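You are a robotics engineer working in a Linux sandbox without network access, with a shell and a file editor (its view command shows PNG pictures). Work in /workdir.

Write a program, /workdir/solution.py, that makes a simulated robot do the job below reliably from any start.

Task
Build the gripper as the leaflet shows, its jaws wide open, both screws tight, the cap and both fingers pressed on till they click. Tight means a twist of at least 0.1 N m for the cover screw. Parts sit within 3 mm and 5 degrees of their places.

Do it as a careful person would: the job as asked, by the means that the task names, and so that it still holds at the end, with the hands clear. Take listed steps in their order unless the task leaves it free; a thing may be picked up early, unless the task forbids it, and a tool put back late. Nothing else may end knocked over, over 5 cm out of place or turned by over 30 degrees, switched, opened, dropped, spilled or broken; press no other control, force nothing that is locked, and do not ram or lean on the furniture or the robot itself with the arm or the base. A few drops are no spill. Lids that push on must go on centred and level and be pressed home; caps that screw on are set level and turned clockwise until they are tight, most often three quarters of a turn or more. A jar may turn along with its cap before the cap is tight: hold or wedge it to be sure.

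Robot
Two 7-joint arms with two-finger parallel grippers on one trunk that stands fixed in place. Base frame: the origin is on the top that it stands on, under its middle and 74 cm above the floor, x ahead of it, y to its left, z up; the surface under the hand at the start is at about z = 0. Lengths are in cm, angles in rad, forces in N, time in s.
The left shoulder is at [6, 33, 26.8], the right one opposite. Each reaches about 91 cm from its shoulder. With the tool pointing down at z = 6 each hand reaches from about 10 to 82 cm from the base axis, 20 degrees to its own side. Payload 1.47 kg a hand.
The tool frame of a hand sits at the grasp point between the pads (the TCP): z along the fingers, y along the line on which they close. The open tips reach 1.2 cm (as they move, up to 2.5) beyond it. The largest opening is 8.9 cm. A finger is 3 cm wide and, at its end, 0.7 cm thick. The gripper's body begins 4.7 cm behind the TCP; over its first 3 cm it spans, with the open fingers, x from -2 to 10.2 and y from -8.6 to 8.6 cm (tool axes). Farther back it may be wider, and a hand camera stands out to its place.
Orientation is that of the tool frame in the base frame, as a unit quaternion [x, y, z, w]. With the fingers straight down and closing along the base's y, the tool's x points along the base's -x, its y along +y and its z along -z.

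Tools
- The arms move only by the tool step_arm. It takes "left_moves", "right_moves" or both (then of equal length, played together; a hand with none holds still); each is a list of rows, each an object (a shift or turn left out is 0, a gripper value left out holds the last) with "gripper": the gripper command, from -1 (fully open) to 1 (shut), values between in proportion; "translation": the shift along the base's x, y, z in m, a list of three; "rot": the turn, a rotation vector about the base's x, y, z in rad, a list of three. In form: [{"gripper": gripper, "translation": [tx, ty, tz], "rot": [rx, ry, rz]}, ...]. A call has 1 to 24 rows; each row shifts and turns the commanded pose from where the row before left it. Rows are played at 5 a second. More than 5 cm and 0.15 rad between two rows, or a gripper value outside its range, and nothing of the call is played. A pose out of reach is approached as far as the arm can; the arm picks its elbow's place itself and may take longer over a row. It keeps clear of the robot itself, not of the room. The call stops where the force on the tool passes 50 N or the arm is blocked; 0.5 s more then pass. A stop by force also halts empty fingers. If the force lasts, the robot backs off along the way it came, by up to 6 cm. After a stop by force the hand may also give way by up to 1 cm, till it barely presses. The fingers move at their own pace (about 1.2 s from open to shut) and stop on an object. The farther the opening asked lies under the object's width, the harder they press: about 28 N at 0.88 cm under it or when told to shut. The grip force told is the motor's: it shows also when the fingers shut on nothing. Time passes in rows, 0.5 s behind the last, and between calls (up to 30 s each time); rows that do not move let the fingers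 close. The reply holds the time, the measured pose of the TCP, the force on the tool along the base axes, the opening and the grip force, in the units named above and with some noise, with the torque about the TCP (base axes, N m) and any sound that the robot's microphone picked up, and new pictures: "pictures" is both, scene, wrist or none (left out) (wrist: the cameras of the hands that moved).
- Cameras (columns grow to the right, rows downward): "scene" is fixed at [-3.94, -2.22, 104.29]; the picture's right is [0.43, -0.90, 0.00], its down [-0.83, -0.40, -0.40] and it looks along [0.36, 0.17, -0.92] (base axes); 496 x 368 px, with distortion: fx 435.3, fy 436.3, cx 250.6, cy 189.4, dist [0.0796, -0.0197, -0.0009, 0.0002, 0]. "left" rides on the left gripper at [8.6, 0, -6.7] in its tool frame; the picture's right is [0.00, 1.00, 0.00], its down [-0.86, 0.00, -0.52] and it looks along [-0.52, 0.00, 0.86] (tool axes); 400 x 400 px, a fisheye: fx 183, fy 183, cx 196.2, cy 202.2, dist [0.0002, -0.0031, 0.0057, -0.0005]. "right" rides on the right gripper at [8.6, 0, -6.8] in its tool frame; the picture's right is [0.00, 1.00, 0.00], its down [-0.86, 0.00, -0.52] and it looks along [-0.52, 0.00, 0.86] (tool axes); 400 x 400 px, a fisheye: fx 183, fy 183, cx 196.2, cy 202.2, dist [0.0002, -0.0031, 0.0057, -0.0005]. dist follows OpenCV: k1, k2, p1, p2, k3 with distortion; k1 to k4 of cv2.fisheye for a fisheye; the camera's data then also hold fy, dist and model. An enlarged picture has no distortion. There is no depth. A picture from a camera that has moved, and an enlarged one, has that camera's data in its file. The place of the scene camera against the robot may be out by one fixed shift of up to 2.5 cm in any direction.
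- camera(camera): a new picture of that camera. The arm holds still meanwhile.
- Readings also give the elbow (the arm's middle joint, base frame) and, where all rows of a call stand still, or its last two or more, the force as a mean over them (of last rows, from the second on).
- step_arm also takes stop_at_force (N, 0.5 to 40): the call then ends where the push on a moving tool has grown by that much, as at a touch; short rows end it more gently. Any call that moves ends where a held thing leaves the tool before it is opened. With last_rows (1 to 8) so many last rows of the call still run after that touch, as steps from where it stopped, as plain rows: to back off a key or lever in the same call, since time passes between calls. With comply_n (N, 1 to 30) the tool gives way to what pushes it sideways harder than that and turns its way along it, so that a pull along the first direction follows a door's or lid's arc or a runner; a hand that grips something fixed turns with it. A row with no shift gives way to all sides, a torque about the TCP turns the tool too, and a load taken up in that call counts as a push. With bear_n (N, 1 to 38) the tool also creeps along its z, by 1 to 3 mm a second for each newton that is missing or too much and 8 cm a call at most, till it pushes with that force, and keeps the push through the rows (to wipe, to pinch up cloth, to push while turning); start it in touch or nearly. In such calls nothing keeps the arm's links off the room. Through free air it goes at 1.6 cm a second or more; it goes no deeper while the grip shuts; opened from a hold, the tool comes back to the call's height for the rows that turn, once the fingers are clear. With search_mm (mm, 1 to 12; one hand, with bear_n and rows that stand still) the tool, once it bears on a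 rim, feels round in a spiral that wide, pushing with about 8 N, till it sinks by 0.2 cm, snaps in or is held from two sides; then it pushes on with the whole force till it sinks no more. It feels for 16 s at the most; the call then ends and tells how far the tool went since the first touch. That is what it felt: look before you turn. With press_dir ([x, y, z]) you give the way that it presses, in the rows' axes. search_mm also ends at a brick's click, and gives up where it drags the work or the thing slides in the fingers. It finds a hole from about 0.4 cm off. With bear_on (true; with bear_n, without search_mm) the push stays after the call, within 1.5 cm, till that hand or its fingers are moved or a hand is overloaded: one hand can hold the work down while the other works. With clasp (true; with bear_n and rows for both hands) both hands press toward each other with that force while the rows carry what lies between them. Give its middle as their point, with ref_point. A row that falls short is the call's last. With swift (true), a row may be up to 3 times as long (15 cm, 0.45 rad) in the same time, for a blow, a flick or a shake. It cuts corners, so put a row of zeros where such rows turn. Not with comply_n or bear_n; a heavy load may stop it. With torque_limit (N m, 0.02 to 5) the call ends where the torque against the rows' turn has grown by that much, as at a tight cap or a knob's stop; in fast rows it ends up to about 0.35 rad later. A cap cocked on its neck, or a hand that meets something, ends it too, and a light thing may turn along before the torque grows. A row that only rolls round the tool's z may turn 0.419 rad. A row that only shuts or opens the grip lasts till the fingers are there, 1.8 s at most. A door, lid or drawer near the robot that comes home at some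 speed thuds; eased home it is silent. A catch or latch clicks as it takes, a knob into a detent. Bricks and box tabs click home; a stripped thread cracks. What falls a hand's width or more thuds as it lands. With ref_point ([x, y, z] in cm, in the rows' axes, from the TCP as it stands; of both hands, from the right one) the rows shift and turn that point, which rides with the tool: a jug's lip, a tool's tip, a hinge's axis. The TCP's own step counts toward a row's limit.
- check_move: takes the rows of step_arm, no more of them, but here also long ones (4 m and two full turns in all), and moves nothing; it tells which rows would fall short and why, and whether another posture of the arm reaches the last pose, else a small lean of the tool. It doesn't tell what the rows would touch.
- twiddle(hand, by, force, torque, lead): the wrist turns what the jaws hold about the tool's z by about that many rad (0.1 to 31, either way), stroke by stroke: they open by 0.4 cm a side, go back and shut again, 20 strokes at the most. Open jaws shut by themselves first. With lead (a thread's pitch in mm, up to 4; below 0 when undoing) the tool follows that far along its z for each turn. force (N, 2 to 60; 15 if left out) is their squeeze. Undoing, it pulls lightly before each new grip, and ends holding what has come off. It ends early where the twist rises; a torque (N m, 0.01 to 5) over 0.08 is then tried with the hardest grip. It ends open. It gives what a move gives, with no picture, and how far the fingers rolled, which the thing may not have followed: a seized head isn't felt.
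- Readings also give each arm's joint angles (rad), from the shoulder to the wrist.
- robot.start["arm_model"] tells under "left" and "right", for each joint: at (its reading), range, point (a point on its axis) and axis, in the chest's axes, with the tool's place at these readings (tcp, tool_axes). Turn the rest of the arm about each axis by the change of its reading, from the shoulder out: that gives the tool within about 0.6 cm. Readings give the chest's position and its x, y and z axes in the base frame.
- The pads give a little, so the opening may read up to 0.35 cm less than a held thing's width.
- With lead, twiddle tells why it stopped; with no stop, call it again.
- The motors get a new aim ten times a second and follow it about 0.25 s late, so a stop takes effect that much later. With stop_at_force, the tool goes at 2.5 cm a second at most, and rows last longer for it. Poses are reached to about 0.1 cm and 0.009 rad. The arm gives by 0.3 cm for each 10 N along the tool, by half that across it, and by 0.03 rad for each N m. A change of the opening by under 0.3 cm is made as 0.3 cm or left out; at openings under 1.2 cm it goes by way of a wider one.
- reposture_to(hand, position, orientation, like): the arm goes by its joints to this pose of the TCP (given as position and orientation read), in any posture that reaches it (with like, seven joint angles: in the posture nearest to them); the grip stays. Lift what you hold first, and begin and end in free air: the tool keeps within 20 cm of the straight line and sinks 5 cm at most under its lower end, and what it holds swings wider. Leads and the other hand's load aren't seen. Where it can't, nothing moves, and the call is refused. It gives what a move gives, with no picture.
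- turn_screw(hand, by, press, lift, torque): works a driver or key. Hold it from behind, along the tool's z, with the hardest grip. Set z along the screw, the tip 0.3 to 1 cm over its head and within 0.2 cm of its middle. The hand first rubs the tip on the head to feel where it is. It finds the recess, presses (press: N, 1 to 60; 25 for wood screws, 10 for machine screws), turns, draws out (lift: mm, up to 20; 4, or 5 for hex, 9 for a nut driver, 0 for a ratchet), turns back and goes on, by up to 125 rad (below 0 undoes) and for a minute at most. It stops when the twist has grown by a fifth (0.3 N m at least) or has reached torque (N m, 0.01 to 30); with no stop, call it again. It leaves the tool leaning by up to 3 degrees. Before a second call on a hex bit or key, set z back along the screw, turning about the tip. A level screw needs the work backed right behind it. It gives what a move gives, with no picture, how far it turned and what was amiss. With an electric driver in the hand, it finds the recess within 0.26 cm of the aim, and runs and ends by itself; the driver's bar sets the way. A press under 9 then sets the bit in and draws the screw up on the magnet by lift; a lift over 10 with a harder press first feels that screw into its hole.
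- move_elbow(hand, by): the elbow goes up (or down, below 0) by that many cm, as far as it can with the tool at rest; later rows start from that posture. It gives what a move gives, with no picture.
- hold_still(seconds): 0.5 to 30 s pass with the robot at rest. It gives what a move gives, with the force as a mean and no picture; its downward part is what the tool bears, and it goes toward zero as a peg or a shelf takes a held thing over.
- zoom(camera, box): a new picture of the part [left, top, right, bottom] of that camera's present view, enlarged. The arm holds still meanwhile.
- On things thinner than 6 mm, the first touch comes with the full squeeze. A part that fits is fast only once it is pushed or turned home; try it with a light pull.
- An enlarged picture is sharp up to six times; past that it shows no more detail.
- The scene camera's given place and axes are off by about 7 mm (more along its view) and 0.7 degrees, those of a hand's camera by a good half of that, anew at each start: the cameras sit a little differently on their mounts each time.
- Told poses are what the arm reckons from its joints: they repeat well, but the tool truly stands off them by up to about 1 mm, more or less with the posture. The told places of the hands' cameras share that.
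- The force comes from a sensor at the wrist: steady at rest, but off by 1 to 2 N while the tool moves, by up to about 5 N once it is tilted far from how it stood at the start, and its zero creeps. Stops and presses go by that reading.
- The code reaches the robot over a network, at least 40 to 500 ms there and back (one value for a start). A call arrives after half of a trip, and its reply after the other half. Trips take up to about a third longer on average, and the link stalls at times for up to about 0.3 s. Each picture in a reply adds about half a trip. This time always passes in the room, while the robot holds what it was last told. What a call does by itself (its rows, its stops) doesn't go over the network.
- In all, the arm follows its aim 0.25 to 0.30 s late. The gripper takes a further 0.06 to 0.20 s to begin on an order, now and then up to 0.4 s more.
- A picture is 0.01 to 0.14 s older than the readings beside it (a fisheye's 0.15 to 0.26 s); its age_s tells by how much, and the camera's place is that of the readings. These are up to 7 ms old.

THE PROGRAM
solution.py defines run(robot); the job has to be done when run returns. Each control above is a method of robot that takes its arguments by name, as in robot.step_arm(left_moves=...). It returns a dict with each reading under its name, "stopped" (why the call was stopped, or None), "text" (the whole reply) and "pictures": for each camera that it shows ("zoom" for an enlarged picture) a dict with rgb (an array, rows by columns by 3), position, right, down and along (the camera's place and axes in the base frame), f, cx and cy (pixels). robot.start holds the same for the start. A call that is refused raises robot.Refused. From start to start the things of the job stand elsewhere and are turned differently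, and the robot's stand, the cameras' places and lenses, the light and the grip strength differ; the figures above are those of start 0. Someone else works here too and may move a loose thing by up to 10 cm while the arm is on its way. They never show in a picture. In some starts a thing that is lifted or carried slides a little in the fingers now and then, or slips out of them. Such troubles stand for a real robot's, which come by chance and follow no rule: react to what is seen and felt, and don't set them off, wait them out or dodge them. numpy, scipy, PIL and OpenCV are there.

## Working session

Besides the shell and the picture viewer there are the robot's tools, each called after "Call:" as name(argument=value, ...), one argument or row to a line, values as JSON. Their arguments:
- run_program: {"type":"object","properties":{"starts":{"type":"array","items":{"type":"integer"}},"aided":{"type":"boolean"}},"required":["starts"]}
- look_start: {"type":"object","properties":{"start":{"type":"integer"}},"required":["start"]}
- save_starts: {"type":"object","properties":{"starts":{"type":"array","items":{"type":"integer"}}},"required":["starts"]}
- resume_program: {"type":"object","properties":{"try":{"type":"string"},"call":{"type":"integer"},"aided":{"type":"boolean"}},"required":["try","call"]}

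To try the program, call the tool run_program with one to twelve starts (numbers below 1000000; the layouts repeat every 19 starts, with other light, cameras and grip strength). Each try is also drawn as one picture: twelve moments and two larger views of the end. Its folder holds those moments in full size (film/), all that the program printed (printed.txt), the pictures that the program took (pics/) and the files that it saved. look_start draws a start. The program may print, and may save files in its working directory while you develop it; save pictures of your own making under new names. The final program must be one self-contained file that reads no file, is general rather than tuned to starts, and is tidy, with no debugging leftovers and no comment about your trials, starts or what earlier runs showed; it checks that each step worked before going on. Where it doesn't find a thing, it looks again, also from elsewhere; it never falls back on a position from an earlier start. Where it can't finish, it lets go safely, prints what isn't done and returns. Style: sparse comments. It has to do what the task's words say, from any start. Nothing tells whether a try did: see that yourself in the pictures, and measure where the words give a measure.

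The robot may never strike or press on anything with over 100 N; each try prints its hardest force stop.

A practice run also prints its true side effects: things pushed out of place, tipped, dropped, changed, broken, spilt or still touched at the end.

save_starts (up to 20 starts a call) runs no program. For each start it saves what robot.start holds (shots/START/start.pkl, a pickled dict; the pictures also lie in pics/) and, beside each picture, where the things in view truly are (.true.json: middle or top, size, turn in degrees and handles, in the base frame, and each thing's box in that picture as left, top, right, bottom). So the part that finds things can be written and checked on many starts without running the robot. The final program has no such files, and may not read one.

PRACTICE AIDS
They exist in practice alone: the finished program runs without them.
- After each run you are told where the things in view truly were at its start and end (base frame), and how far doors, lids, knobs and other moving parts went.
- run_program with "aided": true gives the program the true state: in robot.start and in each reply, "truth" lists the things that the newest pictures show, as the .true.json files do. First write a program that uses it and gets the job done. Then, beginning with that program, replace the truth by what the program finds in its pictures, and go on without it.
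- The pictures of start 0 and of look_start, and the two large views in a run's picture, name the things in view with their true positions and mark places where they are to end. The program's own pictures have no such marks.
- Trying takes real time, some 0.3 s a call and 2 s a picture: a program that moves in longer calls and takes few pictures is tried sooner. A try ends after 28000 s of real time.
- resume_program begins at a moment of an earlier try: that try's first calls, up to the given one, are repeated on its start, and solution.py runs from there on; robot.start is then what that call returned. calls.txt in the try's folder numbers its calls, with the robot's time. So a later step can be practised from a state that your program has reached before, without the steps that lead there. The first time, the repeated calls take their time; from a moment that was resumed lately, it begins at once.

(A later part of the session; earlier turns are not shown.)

```bash
cd /workdir; cat src/e_motion.py
```

```text
# ---------------------------------------------------------------- kinematics and clearance

WIDEST = 8.9
NO_LOAD = np.zeros((0, 4))


def tip_reach(gap):
    """How far the fingertips stand out beyond the TCP."""
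    return np.sqrt(25 - (gap - 2.1) ** 2 / 4) - 2.48


def jaw_balls(gap):
    """The two jaws as balls (x, y, z, radius) in the tool frame."""
    tip, half, balls = tip_reach(gap), gap / 2, []
    for s in (-1, 1):
        balls += [(x, s * (half + 0.33), tip - z, 0.33)
                  for x in (-1.2, -0.6, 0, 0.6, 1.2) for z in (0.33, 0.9, 1.6, 2.5, 3.5)]
        balls += [(x, s * (half + y), tip - 0.1, 0.1) for x in (-1.42, 1.42) for y in (0.1, 0.55)]
        balls += [(x, s * (half + 0.9), tip - z, 0.32) for x in (-0.45, 0.45) for z in (1.15, 2, 3)]
        balls += [(x, s * (half + 0.8), tip - z, 0.8) for x in (-0.6, 0.6) for z in (4.6, 5.8)]
        balls += [(0, s * (half + 2.3), tip - 5.8, 1.0), (0, s * (4.2 + 0.39 * gap), tip - 6.8, 1.1)]
    return np.array(balls)


PALM_BALLS = np.array(
    [(0, y, -6.7, 2.1) for y in (-3.3, 0, 3.3)] + [(0, y, -9.7, 3.0) for y in (-2.4, 2.4)]
    + [(8.5, 0, -7.5, 2.0), (5.5, 0, -9.5, 1.2), (-4.2, 0, -8.5, 2.0), (-4.2, 0, -10.8, 2.0)]
    + [(0, 0, -z, 4.5) for z in (13.5, 17, 21, 25)])


def hand_balls(gap):
    return np.vstack([jaw_balls(gap), PALM_BALLS])


def hand_screens(tool, gap):
    return [(PALM, tool)] + [(JAW, tool @ turn(Z, a) @ shift(0, gap / 2, tip_reach(gap))) for a in (0, PI)]


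def hand_blocks(tool, gap):
    found = blocks_of([prism(rect(-6.3, 10.6, -2.5, 2.5), -13, -5.3), rod(4.6, -30, -11)], tool)
    return found + [b for shape, T in hand_screens(tool, gap) for b in blocks_of(shape.solids, T)]


def placed(poses, balls):
    """The balls at each of the poses."""
    centres = balls[:, :3] @ poses[:, :3, :3].transpose(0, 2, 1) + poses[:, None, :3, 3]
    return np.concatenate([centres, np.broadcast_to(balls[:, 3:], centres.shape[:2] + (1,))], 2)


def block(x0, x1, y0, y1, z0, z1):
    low, high = np.array([x0, y0, z0], float), np.array([x1, y1, z1], float)
    return pose((low + high) / 2), (high - low) / 2, False


def blocks_of(solids, T):
    """Solids as obstacles: pose, half sizes, whether round."""
    blocks = []
    for s in solids:
        if not s["cut"]:
            low, high = np.r_[s["outline"].min(0), s["z"][0]], np.r_[s["outline"].max(0), s["z"][1]]
            blocks.append((T @ pose((low + high) / 2), (high - low) / 2, "r" in s))
    return blocks


def distances(balls, blocks):
    """For each set of balls, its least distance from the blocks (4 cm at most)."""
    least = np.full(len(balls), 4.0)
    low = (balls[..., :3] - balls[..., 3:]).reshape(-1, 3).min(0) - 4
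    high = (balls[..., :3] + balls[..., 3:]).reshape(-1, 3).max(0) + 4
    for T, half, is_round in blocks:
        extent = np.abs(T[:3, :3]) @ half
        if (T[:3, 3] + extent < low).any() or (T[:3, 3] - extent > high).any():
            continue
        p = np.abs((balls[..., :3] - T[:3, 3]) @ T[:3, :3])
        d = np.stack([np.hypot(p[..., 0], p[..., 1]) - half[0], p[..., 2] - half[2]], -1) if is_round else p - half
        distance = np.sqrt((np.maximum(d, 0) ** 2).sum(-1)) + np.minimum(d.max(-1), 0)
        least = np.minimum(least, (distance - balls[..., 3]).min(-1))
    return least


def clearance(balls, blocks):
    """The same, with the table as a further block."""
    return np.minimum((balls[..., 2] - balls[..., 3]).min(-1), distances(balls, blocks))


class Arm:
    def __init__(self, model, chest):
        self.zero, self.limits = np.array(model["at"]), np.array(model["range"]) + (0.05, -0.05)
        self.points, self.axes = np.array(model["point"]) + chest, unit(np.array(model["axis"]))
        self.tcp = pose(np.add(model["tcp"], chest), Rotation.from_matrix(np.transpose(model["tool_axes"])).as_matrix())
        self.foot, self.roll_sense = self.points[0] * (1, 1, 0), np.sign(self.axes[6] @ self.tcp[:3, 2])
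        shoulder, top, elbow, wrist = self.points[[0, 2, 3, 4]]
        bend = wrist + self.axes[4] * ((elbow - wrist) @ self.axes[4])
        self.link_balls = {
            2: [(*c, 7.5) for c in np.linspace(shoulder, top, 5)[2:]] + [(*(elbow + k * self.axes[3]), 6) for k in (-5, 5)],
            4: [(*c, 5.5) for c in np.linspace(bend, wrist, 7)] + [(*(wrist + k * self.axes[5]), 5) for k in (-4.5, 4.5)]}

    def frames(self, q):
        """For each posture, how each link has moved from the model's posture."""
        angles = np.atleast_2d(q) - self.zero
        steps = np.tile(np.eye(4), angles.shape + (1, 1))
        steps[..., :3, :3] = Rotation.from_rotvec((angles[..., None] * self.axes).reshape(-1, 3)).as_matrix().reshape(-1, 7, 3, 3)
        steps[..., :3, 3] = self.points - np.einsum("njab,jb->nja", steps[..., :3, :3], self.points)
        for j in range(1, 7):
            steps[:, j] = steps[:, j - 1] @ steps[:, j]
        return steps

    def tool(self, q):
        return self.frames(q)[:, 6] @ self.tcp

    def balls(self, q):
        frames = self.frames(q)
        return np.concatenate([placed(frames[:, j], np.array(b)) for j, b in self.link_balls.items()], 1)

    def solve(self, goals, q, rounds=40, relax=0.1):
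        """Postures for the tool poses, found from the seeds q, and which of them arrive."""
        q = np.array(q, float)
        for k in range(rounds + 1):
            frames = self.frames(q)
            T = frames[:, 6] @ self.tcp
            error = np.c_[(goals[..., :3, 3] - T[:, :3, 3]) / 30,
                          Rotation.from_matrix(goals[..., :3, :3] @ T[:, :3, :3].transpose(0, 2, 1)).as_rotvec()]
            if k == rounds:
                return q, norm(error, axis=1) < 0.003
            axes = np.einsum("njab,jb->nja", frames[..., :3, :3], self.axes)
            points = np.einsum("njab,jb->nja", frames[..., :3, :3], self.points) + frames[..., :3, 3]
            J = np.concatenate([np.cross(axes, T[:, None, :3, 3] - points) / 30, axes], 2).transpose(0, 2, 1)
            ease = -relax * self.strain(q, slope=True).clip(-2, 2) * (k < rounds - 8)
            wanted = error - np.einsum("nij,nj->ni", J, ease)
            pull = np.linalg.solve(J @ J.transpose(0, 2, 1) + 0.002 * np.eye(6), wanted[..., None])[..., 0]
            step = ease + np.einsum("nij,ni->nj", J, pull)
            q = (q + step / np.maximum(1, np.abs(step).max(1, keepdims=True) / 0.5)).clip(*self.limits.T)

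    def strain(self, q, slope=False):
        """How awkward a posture is: a twisted upper arm, joints near their stops."""
        over = q - q.clip(self.limits[:, 0] + 0.35, self.limits[:, 1] - 0.35)
        twist = np.array([0, 0, 0.5, 0, 0.05, 0, 0])
        return 2 * twist * q + 12 * over if slope else (twist * q ** 2 + 6 * over ** 2).sum(-1)

    def stretch(self, tools):
        """Roughly how far the wrist would be outside its easy reach."""
        out = norm(tools[..., :3, 3] - 24.7 * tools[..., :3, 2] - self.points[0], axis=-1)
        return np.maximum(0, np.maximum(out - 66, 25 - out))

    def seeds(self, goal, now):
        swing = heading(goal[:3, 3] - self.foot) * self.axes[0, 2]
        rough = [(swing, 0, 0, 2.0, a, b, c) for a, b in ((0, 1.2), (-1.5, 1.2), (1.5, 1.2), (0, -0.6), (-2.6, 0.8), (2.6, 0.8))
                 for c in (-2.1, 0, 2.1)]
        return np.vstack([now, rough]).clip(*self.limits.T)


COLUMN = Shape([rod(6.4, 0, 1.3), rod(4.9, 1.3, 15), rod(6.8, 15, 34)], 5, 0.2)
STAND = Shape([rod(5.6, 0, 10), prism(rect(-9, 6.5, -3.2, 3.2), 9, 13), rod(3.5, 13, 100, (-2, 0))], 5, 0.2)
ROBOT = [(COLUMN, shift(6, -33)), (COLUMN, shift(6, 33)), (STAND, np.eye(4))]
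COLUMNS = [b for shape, T in ROBOT[:2] for b in blocks_of(shape.solids, T)]
TRUNK = blocks_of(STAND.solids, np.eye(4))


class Rig:
    """The robot, with the aims last given to it."""

    def __init__(self, robot):
        self.robot, self.state = robot, dict(robot.start)
        chest = np.array(self.state["chest position"])
        self.arms = {h: Arm(robot.start["arm_model"][h], chest) for h in HANDS}
        self.aim = {h: self.tool(h) for h in HANDS}
        self.mount = {h: np.eye(4) for h in HANDS}
        self.lens = {h: inv(self.tool(h)) @ View(robot.start["pictures"][h], self.mount[h]).told for h in HANDS}
        self.load, self.parked = {h: NO_LOAD for h in HANDS}, {h: self.joints(h) for h in HANDS}
        self.random, self.heard, self.barred = np.random.default_rng(0), "", []

    def call(self, name, **arguments):
        try:
            reply = getattr(self.robot, name)(**arguments)
        except self.robot.Refused as refusal:
            raise Refusal(refusal) from None
        self.state.update(reply)
        self.heard += reply.get("heard") or ""
        called(name, arguments, reply)
        if "left the tool" in (reply["stopped"] or ""):
            self.aim = {h: self.tool(h) for h in HANDS}
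            raise Failed("a thing left the jaws")
        return reply

    def tool(self, hand):
        return pose(self.state[hand + "_position"], Rotation.from_quat(self.state[hand + "_orientation"]).as_matrix())

    def joints(self, hand):
        return np.array(self.state[hand + "_joint angles"])

    def gap(self, hand):
        return self.state[hand + "_finger_gap"]

    def force(self, hand):
        return np.array(self.state[hand + "_wrist_force"])

    def eye(self, hand):
        """The camera's pose in the tool frame."""
        return self.lens[hand] @ self.mount[hand]

    # ---- straight moves

    def line(self, hand, goal, step=4.0, **options):
        """Moves straight to the goal in rows of 'step' cm; returns why it stopped, if it did."""
        start = self.aim[hand]
        whole = gap_between(start, goal)
        n = int(max(1, np.ceil(norm(whole[:3]) / step), np.ceil(norm(whole[3:]) / np.clip(0.1 * step, 0.02, 0.13))))
        marks = np.round(np.outer(np.arange(n + 1) / n, whole * (0.01, 0.01, 0.01, 1, 1, 1)), 4)
        rows = [{"translation": d[:3].tolist(), "rot": d[3:].tolist()} for d in np.round(np.diff(marks, axis=0), 4)]
        for k in range(0, n, 24):
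            stopped = self.call("step_arm", **{hand + "_moves": rows[k:k + 24]}, **options)["stopped"]
            if stopped:
                self.aim[hand] = self.tool(hand)
                if "row's line" in stopped:
                    way = unit(whole[:3])
                    self.aim[hand][:3, 3] = start[:3, 3] + way * ((self.tool(hand) - start)[:3, 3] @ way)
                    self.aim[hand][:3, :3] = (start if norm(whole[3:]) < 0.01 else self.tool(hand))[:3, :3]
                return stopped
        self.aim[hand] = nudged(start, marks[-1] * (100, 100, 100, 1, 1, 1))
        short = gap_between(self.tool(hand), self.aim[hand])
        if norm(short[:3]) > 1.0 or norm(short[3:]) > 0.08:
            self.aim[hand] = self.tool(hand)
            return "fell short"
        return None

    def feel_in(self, hand, force):
        """Bears down and feels round for the way in."""
        reply = self.call("step_arm", **{hand + "_moves": [{}] * 3}, bear_n=force, search_mm=2, press_dir=[0, 0, -1])
        self.aim[hand] = self.tool(hand)
        return reply

    def twist(self, hand, point, angle, press, torque):
        """Turns clockwise about the vertical through the point while bearing down; tells whether the torque ended it."""
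        before = self.tool(hand)
        reply = self.call("step_arm", **{hand + "_moves": [{"rot": [0, 0, -angle / 24]}] * 24}, bear_n=press, press_dir=[0, 0, -1],
                          torque_limit=torque, ref_point=(point - self.tool(hand)[:3, 3]).tolist())
        trace("  twist", wrap(heading(before[:3, 0]) - heading(self.tool(hand)[:3, 0])), "dz", (self.tool(hand) - before)[2, 3], self.force(hand), np.array(self.state[hand + "_torque"]), "q7", self.joints(hand)[6], self.gap(hand))
        self.aim[hand] = self.tool(hand)
        return "torque" in (reply["stopped"] or "")

    def jaws(self, hand, gap):
        """Opens or shuts to this gap; 0 is the hardest grip."""
        self.call("step_arm", **{hand + "_moves": [{"gripper": float(np.clip(1 - 2 * gap / WIDEST, -1, 1))}]})

    def rest(self, hand, rows=2):
        """Waits, and takes the pose reached for the aim; after a press the two may have drifted apart."""
        self.call("step_arm", **{hand + "_moves": [{}] * rows})
        self.aim[hand] = self.tool(hand)

    # ---- planned moves

    def room(self, hand, q, blocks, gap=None, alone=False):
        """Clearance of arm, hand and load in each posture, from the blocks and from the robot itself.

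        With 'alone', the other arm is taken to be parked."""
        arm, second = self.arms[hand], other(hand)
        own = np.vstack([hand_balls(self.gap(hand) if gap is None else gap), self.load[hand]])
        hands, links = placed(arm.tool(q), own), arm.balls(q)
        least = np.minimum(clearance(hands, blocks + COLUMNS + TRUNK), clearance(links, blocks + TRUNK))
        least = np.minimum(least, clearance(links[:, 7:], COLUMNS))
        stout = hands[:, own[:, 3] > 0.9]
        theirs = self.arms[second].balls(self.parked[second] if alone else self.joints(second))
        theirs[:, :5, 3] += 3
        theirs[:, 0] = *self.arms[second].points[0], 15   # the robot keeps this far from a shoulder
        if not alone:
            theirs = np.concatenate([theirs, placed(self.tool(second)[None], np.vstack([PALM_BALLS, self.load[second]]))], 1)
        for a, b in ((stout, links[:, :5]), (np.concatenate([stout, links], 1), theirs)):
            apart = norm(a[:, :, None, :3] - b[:, None, :, :3], axis=-1) - a[:, :, None, 3] - b[:, None, :, 3]
            least = np.minimum(least, apart.min((1, 2)))
        return least

    def postures(self, hand, poses, blocks, gap=None, margin=0.0, alone=False):
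        """Postures for the first pose from which the others follow in straight moves, easiest first, with costs."""
        arm, now = self.arms[hand], self.joints(hand)
        q, good = arm.solve(poses[0], arm.seeds(poses[0], now))
        q = q[good]
        if not len(q):
            return []
        q = q[np.unique(np.round(q / 0.4), axis=0, return_index=True)[1]]
        good, cost, after = self.room(hand, q, blocks, gap, alone) > margin, arm.strain(q), q
        for T in poses[1:]:
            before = after
            after, arrives = arm.solve(T, before, 12)
            good &= arrives & (np.abs(after - before).max(1) < 1.2) & (self.room(hand, after, [], gap, alone) > -0.5)
            good &= clearance(arm.balls(after), blocks) > 0
            cost = np.maximum(cost, arm.strain(after))
        cost = cost + 0.12 * norm(q - now, axis=1) + 0.6 * (np.abs(after[:, 5]) < 0.2)
        for barred in [p for h, p in self.barred if h == hand]:
            good &= np.abs(q - barred).max(1) > 0.3
        return [(cost[i], q[i]) for i in np.argsort(cost) if good[i]]

    def route(self, hand, goal, blocks):
        """Postures that lead to the goal posture in clear joint moves, or None."""
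        arm, start = self.arms[hand], self.joints(hand)
        ends = self.room(hand, np.array([start, goal]), blocks)

        def clear(a, b, margin):
            q = np.linspace(a, b, 4 + int(np.abs(b - a).max() / 0.05))
            at = arm.tool(q)[:, :3, 3]
            needed = np.minimum(margin, np.min([min(e, 0.8 * e) - 0.1 + 0.08 * margin * norm(at - arm.tool(p)[0, :3, 3], axis=1)
                                                for e, p in zip(ends, (start, goal))], axis=0))
            return (self.room(hand, q, blocks) > needed).all()

        def withdrawn(q, rise, inward):
            T = arm.tool(q)[0]
            return arm.solve(shift(*rise * (Z + inward * unit((arm.foot - T[:3, 3]) * (1, 1, 0)))) @ T, [q], 12)[0][0]

        if clear(start, goal, 2.5):
            return [goal]
        for attempt in range(100):
            rise, inward = (5, 10, 16, 22)[attempt % 4], (0, 0.5)[attempt // 4 % 2]
            path = [withdrawn(start, rise, inward), withdrawn(goal, rise, inward), goal]
            if attempt % 50 >= 8:
                between = (path[0] + path[1]) / 2 + self.random.normal(0, 0.2 + 0.012 * (attempt % 50), 7)
                path.insert(1, between.clip(*arm.limits.T))
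            if all(clear(a, b, 2.5 if attempt < 50 else 1.2) for a, b in zip([start] + path, path)):
                return path
        return None

    def swing(self, hand, goal, q):
        """One joint move; where the robot will not plan it, the tool is led along the same way. Tells whether it arrived."""
        try:
            stopped = self.call("reposture_to", hand=hand, position=goal[:3, 3].tolist(), like=q.tolist(),
                                orientation=Rotation.from_matrix(goal[:3, :3]).as_quat().tolist())["stopped"]
            self.aim[hand] = self.tool(hand) if stopped else goal.copy()
            return not stopped
        except Refusal:
            start = self.joints(hand)
            way = [self.aim[hand], *self.arms[hand].tool(np.linspace(start, q, 3 + int(np.abs(q - start).max() / 0.3))[1:-1]), goal]
            for behind, ahead in zip(way, way[1:]):
                if self.line(hand, ahead, 3.0):
                    trace("refused", hand, q, "stuck", self.joints(hand) - q)
                    self.line(hand, behind, 3.0)
                    return False
            trace("refused", hand, q, "glided", self.joints(hand) - q)
            return np.abs(self.joints(hand) - q).max() < 0.7

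    def travel(self, hand, goal, q, blocks):
        """Goes through free air to the goal pose, in posture q. Tells whether it arrived."""
        arm, path = self.arms[hand], self.route(hand, q, blocks)
        if path is None:
            return False
        stops = [p for a, b in zip([self.joints(hand)] + path, path) for p in np.linspace(a, b, 2 + int(np.abs(b - a).max() / 1.3))[1:]]
        if all(self.swing(hand, arm.tool(p)[0], p) for p in stops[:-1]) and self.swing(hand, goal, q):
            return True
        self.barred.append((hand, q))
        return False

    def reach(self, hand, poses, blocks, gap=None):
        """Travels to the first pose, in a posture fit for the others."""
        return any(self.travel(hand, poses[0], q, blocks) for _, q in self.postures(hand, poses, blocks, gap)[:4])

    # ---- pictures

    def snap(self, hand, point, half):
        """An enlarged picture from the hand's camera, of what lies within 'half' cm of the point."""
        fisheye = self.robot.start["pictures"][hand]
        p = carry(inv(self.tool(hand) @ self.eye(hand)), point)
        centre = np.array([fisheye["cx"], fisheye["cy"]]) + fisheye["f"] * unit(p[:2]) * angle_between(p, Z)
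        size = np.clip(fisheye["f"] * np.arctan(half / norm(p)), 33, 110)
        centre = centre.clip(size, np.array(fisheye["rgb"].shape[1::-1]) - size)
        box = np.round(np.r_[centre - size, centre + size]).astype(int).tolist()
        view = View(self.call("zoom", camera=hand, box=box)["pictures"]["zoom"], self.mount[hand])
        view.screens = ROBOT + [screen for h in HANDS for screen in hand_screens(self.tool(h), self.gap(h))]
        keep(view, self, hand)
        return view

    def viewpoint(self, hand, point, distance, yaw, lean, above=0.14):
        """The tool pose whose camera sees the point, clear of the jaws, leaning so far from the vertical."""
        eye = self.eye(hand)
        sight = eye[:3, :3] @ turn(X, above)[:3, 2]
        T = tool_down(yaw, angle_between(sight, Z) - lean)
        return pose(point - carry(T, eye[:3, 3] + sight * distance), T[:3, :3])
```

```bash
cd /workdir; cat src/f_scene.py
```

```text
# ---------------------------------------------------------------- what lies where

FREE = (1.0, 1.0, 1.0, 0.5, 0.5, 0.5)
LYING = (1.0, 1.0, 0.2, 0.1, 0.1, 0.5)
FLAT = (1.0, 1.0, 0.1, 0.004, 0.004, 0.3)
SLIDING = (0.4, 0.05, 0.03, 0.005, 0.005, 0.02)
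SCANS = ((36, (9, 27, 45, 61)), (30, (0, 18, 36, 54)), (41, (5, 22, 40, 57)))
SMALL = (SLIDE, PINION, SCREW, BUSH, CAP, FINGER, PAD)


class Thing:
    """A thing at pose T; once it is built in, 'seat' is its pose on the body."""

    def __init__(self, kind, T, sure=1.0):
        self.kind, self.T, self.sure = kind, T, sure
        self.seat, self.seen_by, self.fast = None, None, False

    @property
    def middle(self):
        return carry(self.T, self.kind.shape.middle)


class Scene:
    """The things found so far, and the looking for them."""

    def __init__(self, rig):
        self.rig, self.things, self.hints, self.duds, self.lost = rig, [], [], [], []
        self.driver_rest, self.body_astray = None, False

    def one(self, kind):
        return next((t for t in self.things if t.kind is kind), None)

    def built(self):
        return [t for t in self.things if t.seat is not None]

    def assembly(self):
        T = self.one(BODY).T
        return Model([(t.kind.shape, t.seat) for t in self.built()], shift(*T[:2, 3]) @ turn(Z, heading(T[:3, 0])), FLAT)

    def move_body(self, T):
        for thing in self.built():
            thing.T = T @ thing.seat

    def register(self, views, models=(), slack=0.6, wobble=0.05):
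        """Corrects the pose of the assembly from the pictures, fitting the other models along with it."""
        whole = self.assembly()
        for reach in (slack, 0.08) if views else ():
            views = fit(views, [*models, whole], reach, wobble=wobble)
        sketch(views, [*models, whole], "compare")
        trace("  body", show6(gap_between(whole.prior, whole.T)), whole.share, whole.least, "drift", views and views[-1].drift)
        self.body_astray = whole.share < 0.5
        if self.body_astray:
            raise Failed("the body is not where it was")
        self.move_body(whole.T)
        return views

    def jaw(self, member):
        """The built parts that slide as one with this one."""
        return [t for t in self.built() if t.kind in (SLIDE, FINGER, PAD) and t.seat[0, 3] * member.seat[0, 3] > 0]

    def measure_jaw(self, views, member, slack, screens=()):
        """Corrects where a jaw stands on the body; tells whether it was seen."""
        riders, body = self.jaw(member), self.one(BODY).T
        model = Model([(t.kind.shape, inv(member.seat) @ t.seat) for t in riders], member.T, SLIDING, body)
        for reach in (slack, 0.08):
            fit(views, [model], reach, self.screens(riders) + list(screens), 0.001)
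        trace("  jaw", show6(gap_between(member.seat, inv(body) @ model.T)), model.share, model.length)
        for thing, (_, T) in zip(riders, model.placed()) if model.share > 0.5 else ():
            thing.T, thing.seat = T, inv(body) @ T
        return model.share > 0.5

    def blocks(self, without=()):
        leaflet = self.one(LEAFLET)
        if leaflet is None:
            return [block(0, 60, -100, 100, 0, 12), block(42, 60, -100, 100, 0, 27), block(56, 90, -100, 100, 0, 100)]
        foot, ys = leaflet.T[:3, 3], [t.middle[1] for t in self.things]
        upright = pose(foot, turn(Z, heading(leaflet.T[:3, 0]))[:3, :3])
        found = blocks_of([prism(rect(-21, 21, 13, 19.5), 0, 24), prism(rect(-21, 21, 6.5, 13), 0, 11)], upright)
        found += [block(foot[0] + 20, 150, -150, 150, 0, 100), block(20, 90, max(max(ys) + 20, foot[1] + 58), 150, 0, 27)]
        return found + [b for t in self.things if t not in without for b in blocks_of(t.kind.bulk, t.T)]

    def screens(self, without=()):
        return [(t.kind.shape, t.T) for t in self.things if t not in without and t.kind not in (BOARD, TRAY)]

    def floor_at(self, point, margin=0.0):
        """The height of what a thing would lie on there."""
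        for board in self.things:
            if board.kind in (BOARD, TRAY) and (np.abs(carry(inv(board.T), point)[:2]) < board.kind.shape.high[:2] + margin).all():
                return BOARD_TOP
        return 0.0

    def floors(self, point, margin):
        return sorted({self.floor_at(point, -margin), self.floor_at(point, margin)})

    # ---- getting pictures

    def go_first(self, hand, poses, blocks, gap=None):
        """Travels to the easiest of the first few poses that the arm can take."""
        ranked = []
        for rank, T in poses:
            ranked += [(rank + cost, T, q) for cost, q in self.rig.postures(hand, [T], blocks, gap, 0.7)[:2]]
            if len(ranked) >= 7:
                break
        arrived = any(self.rig.travel(hand, T, q, blocks) for _, T, q in sorted(ranked, key=lambda r: r[0])[:5])
        if not arrived: trace("NO POSE", hand, len(poses), len(ranked))
        return arrived

    def park(self, hand):
        side, foot = (1 if hand == "left" else -1), self.rig.arms[hand].foot
        poses = [(0.2 * k, pose(foot) @ turn(Z, side * swing) @ shift(42, 0, 45) @ tool_down(PI + twist))
                 for k, swing in enumerate((0.9, 0.6, 1.2)) for twist in (0, -1.5, 1.5)]
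        if any(norm((self.rig.tool(hand) - T)[:3, 3]) < 2 for _, T in poses) or self.go_first(hand, poses, self.blocks()):
            self.rig.parked[hand] = self.rig.joints(hand)

    def take_view(self, hand, point, spread, distance, leans, earlier=(), target=(), avoid=()):
        """Brings the camera to where it sees the point, from a side apart from the earlier eyes."""
        rig, blocks = self.rig, self.blocks() + list(avoid)
        choices = [(0.3 * i + 0.5 * j, rig.viewpoint(hand, point, distance * far, yaw, lean))
                   for i, lean in enumerate(leans) for j, far in enumerate((1, 1.3, 1.7, 2.2)) for yaw in np.arange(18) * PI / 9]
        tools = np.array([T for _, T in choices])
        free = clearance(placed(tools, hand_balls(rig.gap(hand))), blocks + COLUMNS + TRUNK) > 1.5
        free &= rig.arms[hand].stretch(tools) < 4
        eyes = (tools @ rig.eye(hand))[:, :3, 3]
        hidden = np.zeros((4, len(eyes)), bool)
        for shape, T in ROBOT + self.screens(target) + hand_screens(rig.tool(other(hand)), rig.gap(other(hand))):
            back = inv(T)
            for row, off in zip(hidden, np.array([X, -X, Y, -Y]) * spread):
                row |= shape.hides(np.tile(carry(back, point + off), (len(eyes), 1)), carry(back, eyes))
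        poses = []
        for i in np.flatnonzero(free & (hidden.sum(0) < 3)):
            (rank, T), sight = choices[i], eyes[i] - point
            apart = min([angle_between(sight, eye - point) for eye in earlier] + [1.2])
            poses.append((rank + hidden[:, i].sum() + 2.5 * (1.2 - apart) ** 2 + 0.25 * norm(gap_between(rig.tool(hand), T)[3:]), T))
        return self.go_first(hand, sorted(poses, key=lambda p: p[0]), blocks)

    def look(self, hand, point, half, stands, target=(), avoid=(), apart=()):
        """Pictures of the point from several sides; a stand is a distance and the leans to try."""
        views = []
        for distance, *leans in stands:
            if self.take_view(hand, point, min(1.0, half / 3), distance, leans, [*apart, *(v.camera[:3, 3] for v in views)], target, avoid):
                views.append(self.rig.snap(hand, point, half))
        return views

    def sweep(self, hand, x, y):
        """Three pictures of a strip of the table, from high above it."""
        rig = self.rig
        poses = [(0, rig.viewpoint(hand, np.array([x, y, 0]), 43, yaw, 0, 0.33)) for yaw in (-PI / 2, PI / 2)]
        if not self.go_first(hand, poses, self.blocks()):
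            return []
        return [rig.snap(hand, np.array([at, y, 0]), 15.5) for at in (x - 23, x, x + 22)]

    def overview(self, hand, y):
        """A wide picture toward the back of the table."""
        point = np.array([56, y, 11])
        poses = [(0, self.rig.viewpoint(hand, point, 48, yaw, lean)) for yaw, lean in ((0, 0.75), (0.3, 0.7), (-0.3, 0.7), (0, 0.6))]
        return [self.rig.snap(hand, point, 33)] if self.go_first(hand, poses, self.blocks()) else []

    # ---- finding things in pictures

    def best_fit(self, views, kind, poses, places, grain, leeway, screens=(), tries=3, wobble=0.1, alone=False):
        models = [Model(kind.shape, T, leeway) for _, T in search(views, kind.shape, poses, places, grain)[:tries]]
        return max((self.rated(views, kind, m, 1.5 * grain, screens, wobble, alone) for m in models), key=lambda m: m.worth)

    def rated(self, views, kind, model, slack, screens=(), wobble=0.1, alone=False):
        fit(views, [model], slack, screens, wobble)
        model.tint = tint(views, kind, model.T, alone)
        model.worth = model.gain * min(1, model.tint / 0.5) - 1e3 * (model.tint < 0.15)
        return model

    def find_big(self, views, kind, places, grain, yaws):
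        """Adds the thing, if it is still missing and the pictures show it at one of the places."""
        if self.one(kind):
            return
        height, likely = kind.lying(kind.downs[0]) @ np.r_[kind.shape.middle[:2], 0.7 * kind.shape.high[2], 1], False
        for view in views:
            mask = cv2.blur(np.float32(view.coloured(kind.colour) & ~view.blank), (int(9 * kind.shape.radius),) * 2)
            seen = view.open_to(places + height[:3], margin=0)
            seen[seen] = mask[tuple(view.project(places[seen] + height[:3]).astype(int).T[::-1])] > 0.3
            likely |= seen
        if np.any(likely):
            model = self.best_fit(views, kind, [kind.lying(kind.downs[0], a) for a in yaws], places[likely], grain, FLAT, wobble=0.3)
            trace("big", kind.name, show(model.T), model.share, model.gain, model.tint)
            if model.share > 0.5 and model.tint > 0.4:
                self.things.append(Thing(kind, shift(z=-model.T[2, 3] * (kind in (BOARD, TRAY))) @ model.T))

    def blot(self, views, things):
        for view in views:
            for shape, T in ROBOT:
                view.blot(shape.solids[:2], T)
            for thing in things:
                view.blot(thing.kind.bulk[1:4] if thing.kind in (BOARD, TRAY) else thing.kind.bulk, thing.T)

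    def candidates(self, views, kinds):
        """What may be things of these kinds in the pictures, the likeliest first, none overlapping another.

        Spots that fit none of them are kept as hints."""
        spots, found, done, kept, foot = [], [], [], [], self.one(LEAFLET).T[:3, 3]
        corners = [p for t in self.things if t.kind in (BOARD, TRAY) for p in carry(t.T, t.kind.shape.hull) if p[2] < 1]
        for view in views:
            pixels, busy = view.busy_spots()
            points = view.on_plane(pixels, 1.2)
            within = (points[:, 0] > -6) & (points[:, 0] < foot[0] + 21) & (np.abs(points[:, 1] - foot[1]) < 60)
            spots += zip(busy[within], points[within])

        def overlap(points, thing):
            return (distances(np.c_[points, np.zeros(len(points))][:, None], blocks_of(thing.kind.bulk, thing.T)) < 0.5).mean()

        def doubt(point):
            return 0.5 ** sum(any(norm((point - p)[:2]) < 1.2 for p in group) for group in (corners, self.duds))

        for busy, point in sorted(spots, key=lambda s: -s[0]):
            if any(norm(point - p) < 0.9 for _, p in done) or any(t.sure > 0.55 and overlap(point[None], t) for _, t in found):
                continue
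            done.append((busy * doubt(point), point))
            near = sorted((v for v in views if v.open_to(point + 0.7 * np.array([X, -X, Y, -Y]), margin=10).mean() > 0.4),
                          key=lambda v: np.abs(v.project(point) - v.half).max())[:2]
            for kind in kinds if near else ():
                (u, v), r = near[0].project(point).astype(int), int(near[0].scale_at(point))
                if (near[0].coloured(kind.colour) & near[0].foreign())[max(0, v - r):v + r, max(0, u - r):u + r].mean() > 0.05:
                    grain, half = np.clip(kind.shape.radius / 12, 0.1, 0.35), 0.85 * kind.shape.radius
                    model = self.best_fit(near, kind, kind.poses(min(0.3, 2 * grain / kind.shape.radius)),
                                          grid(point, half, grain, self.floors(point, half + 1)), grain, LYING, tries=2, alone=True)
                    if model.share > 0.42 and model.tint > 0.2:
                        sure = model.share * min(1, model.tint / 0.6) * doubt(carry(model.T, kind.shape.middle))
                        found.append((sure * model.worth / len(near), Thing(kind, model.T, sure)))
        for _, thing in sorted(found, key=lambda f: -f[0]):
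            if all(overlap(carry(thing.T, thing.kind.shape.points[::5]), t) < 0.4 for t in kept):
                kept.append(thing)
        self.hints = [p for _, p in sorted(done, key=lambda d: -d[0]) if not any(overlap(p[None], t) for t in kept if t.sure > 0.45)]
        return sorted(kept, key=lambda t: -t.sure)

    def add_small(self, views):
        """Adds what the pictures show of the small parts that are missing."""
        missing = {kind: kind.count - sum(t.kind is kind for t in self.things) for kind in SMALL}
        self.blot(views, self.things)
        for thing in self.candidates(views, [kind for kind in SMALL if missing[kind] > 0]):
            trace("candidate", thing.kind.name, thing.middle, thing.sure)
            if missing[thing.kind] > 0 and thing.sure > 0.45:
                missing[thing.kind] -= 1
                self.things.append(thing)

    def calibrate(self, hand):
        """Corrects the camera's mount from pictures of the body."""
        body = self.one(BODY)
        views = self.look(hand, body.middle + 1.5 * Z, 8, [(24, 0.15, 0.55), (17, 0.85, 0.55), (17, 0.85, 0.55), (20, 0.7, 0.55),
                                                           (17, 0.3, 0.55), (24, 0.85, 0.55)], [body])
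        for first in (1.3, 0.9, 1.8) if len(views) > 2 else ():
            model, self.rig.mount[hand][:] = Model(BODY.shape, body.T, FLAT), np.eye(4)
            for slack, wobble in ((first, 0.3), (0.7, 0.2), (0.3, 0.1), (0.1, 0.05)):
                fit(views, [model], slack, wobble=wobble, calibrate=True)
            trace("calibrate", hand, len(views), gap_between(np.eye(4), self.rig.mount[hand]) * (1, 1, 1, 57, 57, 57), show(model.T), model.share)
            if model.share > 0.68:
                body.T = model.T
                return True
        self.rig.mount[hand][:] = np.eye(4)
        return False

    def scan(self, x, ys):
        """Pictures of the whole table from both hands: wide ones, and strips."""
        wide, views = [], []
        for hand, side in (("right", -1), ("left", 1)):
            self.park(other(hand))
            wide += [] if self.one(LEAFLET) else self.overview(hand, side * (ys[0] + 5))
            views += [view for y in ys for view in self.sweep(hand, x, side * y)]
        self.park("left")
        return wide, views

    def survey(self):
        """Finds the things of the job and calibrates both cameras."""
        across, around, calibrated = np.arange(-6, 7) * 0.07 - PI / 2, np.arange(32) * PI / 32, set()
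        for x, ys in SCANS:
            wide, views = self.scan(x, ys)
            self.find_big(wide, LEAFLET, grid((58, 0), (16, 45), 1.2), 1.2, across)
            self.blot(views, self.things)
            self.find_big(views, BODY, grid((32, 0), (20, 45), 0.5), 0.5, around)
            if not self.one(LEAFLET) or not self.one(BODY):
                continue
            for hand in HANDS:
                if hand not in calibrated and self.calibrate(hand):
                    calibrated.add(hand)
                self.park(hand)
            if len(calibrated) < 2:
                self.things.remove(self.one(BODY))
                continue
            self.one(BODY).seat, places = np.eye(4), grid((35, 0), (20, 60), 1)
            self.find_big(views, TRAY, places, 1, across)
            if self.one(TRAY):
                self.find_big(views, BOARD, places[norm(places - self.one(TRAY).middle, axis=1) > 20], 1, across)
                self.find_big(views, DRIVER, grid(self.one(TRAY).middle, 11, 0.5, [BOARD_TOP]), 0.5, np.arange(96) * PI / 48)
            self.find_big(views, COVER, grid((35, 0), (25, 60), 0.5, [BOARD_TOP]), 0.5, around)
            if all(self.one(kind) for kind in (BOARD, TRAY, DRIVER, COVER)):
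                self.driver_rest = self.one(DRIVER).T
                return self.add_small(views)
        raise Failed("the things of the job were not all found")

    # ---- close looks

    def identify(self, views, thing):
        """The pose that fits the close pictures best, as a rated model."""
        kind, point, screens = thing.kind, thing.middle, self.screens([thing])
        grain = np.clip(kind.shape.radius / 14, 0.08, 0.3)
        floors, step = self.floors(point, kind.shape.radius), min(0.25, 2 * grain / kind.shape.radius)
        models = [self.rated(views, kind, Model(kind.shape, thing.T, FREE), 0.4, screens, 0.05)]
        for down in kind.downs:
            models.append(self.best_fit(views, kind, kind.poses(step, [down]), grid(point, 1.0, grain, floors), grain, FREE, screens, 2, 0.05))
        best = max(models, key=lambda m: m.worth)
        if best.share < 0.72 or kind.settled(best.T) is None:
            places = grid(point, 1.0, 1.5 * grain, floors)
            models.append(self.best_fit(views, kind, kind.any_poses(0.35), places, 1.5 * grain, FREE, screens, 8, 0.05))
        trace("identify", kind.name, *["%.2f/%.1f" % (m.share, m.worth) for m in models])
        return self.rated(views, kind, Model(kind.shape, max(models, key=lambda m: m.worth).T, FREE), 0.1, screens, 0.05)

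    def inspect(self, hand, thing):
        """Measures a loose thing from close by; tells whether it is there."""
        half = thing.kind.shape.radius + 2
        stands = [(13 + half, 0.3, 0.1, 0.6), (13 + half, 0.75, 0.5, 0.2), (13 + half, 0.75, 0.5, 0.2)]
        self.park(other(hand))
        views = self.look(hand, thing.middle, half, stands, [thing])
        if len(views) < 2:
            return False
        model = self.identify(views, thing)
        T = thing.kind.settled(model.T)
        free = show(model.T)
        if T is not None:
            model = self.rated(views, thing.kind, Model(thing.kind.shape, T, FLAT), 0.1, self.screens([thing]), 0.05)
        trace("inspect", hand, thing.kind.name, len(views), free, T is not None, show(model.T), "low %.2f" % carry(model.T, thing.kind.shape.hull)[:, 2].min(), model.share, model.tint)
        sketch(views, [model], "inspect")
        if model.share < 0.48 or model.tint < 0.3:
            return False
        thing.T, thing.seen_by = model.T, hand
        return True

    def nearer_hand(self, point):
        return min(HANDS, key=lambda h: abs(norm((point - self.rig.arms[h].foot)[:2]) - 30))

    def look_around(self, point):
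        """Pictures of what lies within some 14 cm of the point."""
        hand = self.nearer_hand(point)
        self.park(other(hand))
        return self.look(hand, point * (1, 1, 0) + Z, 15, [(34, 0.1, 0.3, 0.5), (34, 0.5, 0.3)], self.things)

    def add_missing(self, views, kind, point, half):
        if kind in SMALL:
            return self.add_small(views)
        self.blot(views, self.things)
        self.find_big(views, kind, grid(point, half, 0.5, (0, BOARD_TOP)), 0.5, np.arange(0, kind.period or 2 * PI, 0.07))

    def lose(self, thing):
        self.things.remove(thing)
        self.lost.append((thing.kind, thing.middle))

    def leads(self, kind):
        """Loose things of this kind to look at: those known, then what a wider and wider search brings."""
        def known():
            return sorted((t for t in self.things if t.kind is kind and t.seat is None), key=lambda t: -t.sure)

        yield from known()
        for entry in [entry for entry in self.lost if entry[0] is kind][::-1]:
            self.lost = [e for e in self.lost if e is not entry]
            self.add_missing(self.look_around(entry[1]), kind, entry[1], 16)
            yield from known()
        for x, ys in (None, None), *SCANS:
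            if x:
                self.add_missing(self.scan(x, ys)[1], kind, (35, 0), (30, 65))
                yield from known()
            for point in self.hints[:4] if kind in SMALL else ():
                self.things.append(Thing(kind, shift(*point[:2], self.floor_at(point)) @ kind.lying(kind.downs[0]), 0))
                yield self.things[-1]

    def seek(self, kind):
        """A loose thing of this kind, measured from close by."""
        for thing in self.leads(kind):
            if thing.seen_by or self.inspect(self.nearer_hand(thing.middle), thing):
                return thing
            self.duds.append(thing.middle)
            if thing.sure:
                self.lose(thing)
            else:
                self.things.remove(thing)
        raise Failed(f"no {kind.name} found")

    def find_body_again(self):
        """Measures the body anew, with what is built on it; it may have been moved."""
        body, top = self.one(BODY), next((t for t in self.built() if t.kind is COVER), self.one(BODY))
        views = self.look_around(body.middle)
        poses = [turn(Z, heading(body.T[:3, 0]) + a) @ top.seat for a in np.arange(-16, 16) * PI / 32]
        if views:
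            model = self.best_fit(views, top.kind, poses, grid(body.middle, 13, 0.4), 0.4, FLAT)
            if model.share > 0.45:
                self.move_body(model.T @ inv(top.seat))
        self.register(self.look(self.nearer_hand(body.middle), body.middle + 2 * Z, 9, [(24, 0.3, 0.6), (22, 0.8, 0.5)], self.built()))

    def free_spot(self, radius):
        """A flat place, clear of all things, that both hands reach."""
        body = self.one(BODY).T[:3, 3]
        spots = np.array([p + self.floor_at(p) * Z for p in grid((32, body[1] / 2), (14, 30), 2) if len(self.floors(p, radius + 2)) == 1])
        blocks = self.blocks([self.one(BOARD)]) + COLUMNS + TRUNK
        room = sum(distances(np.c_[spots + h * Z, np.full(len(spots), r)][:, None], blocks) for r, h in ((radius + 1, 0), (radius + 5, 3)))
        strain = sum(np.maximum(0, np.abs(norm(spots - self.rig.arms[h].foot, axis=1) - 44) - 14) for h in HANDS)
        return spots[(room - 0.25 * strain - 0.012 * (spots[:, 0] - 32) ** 2).argmax()]
```

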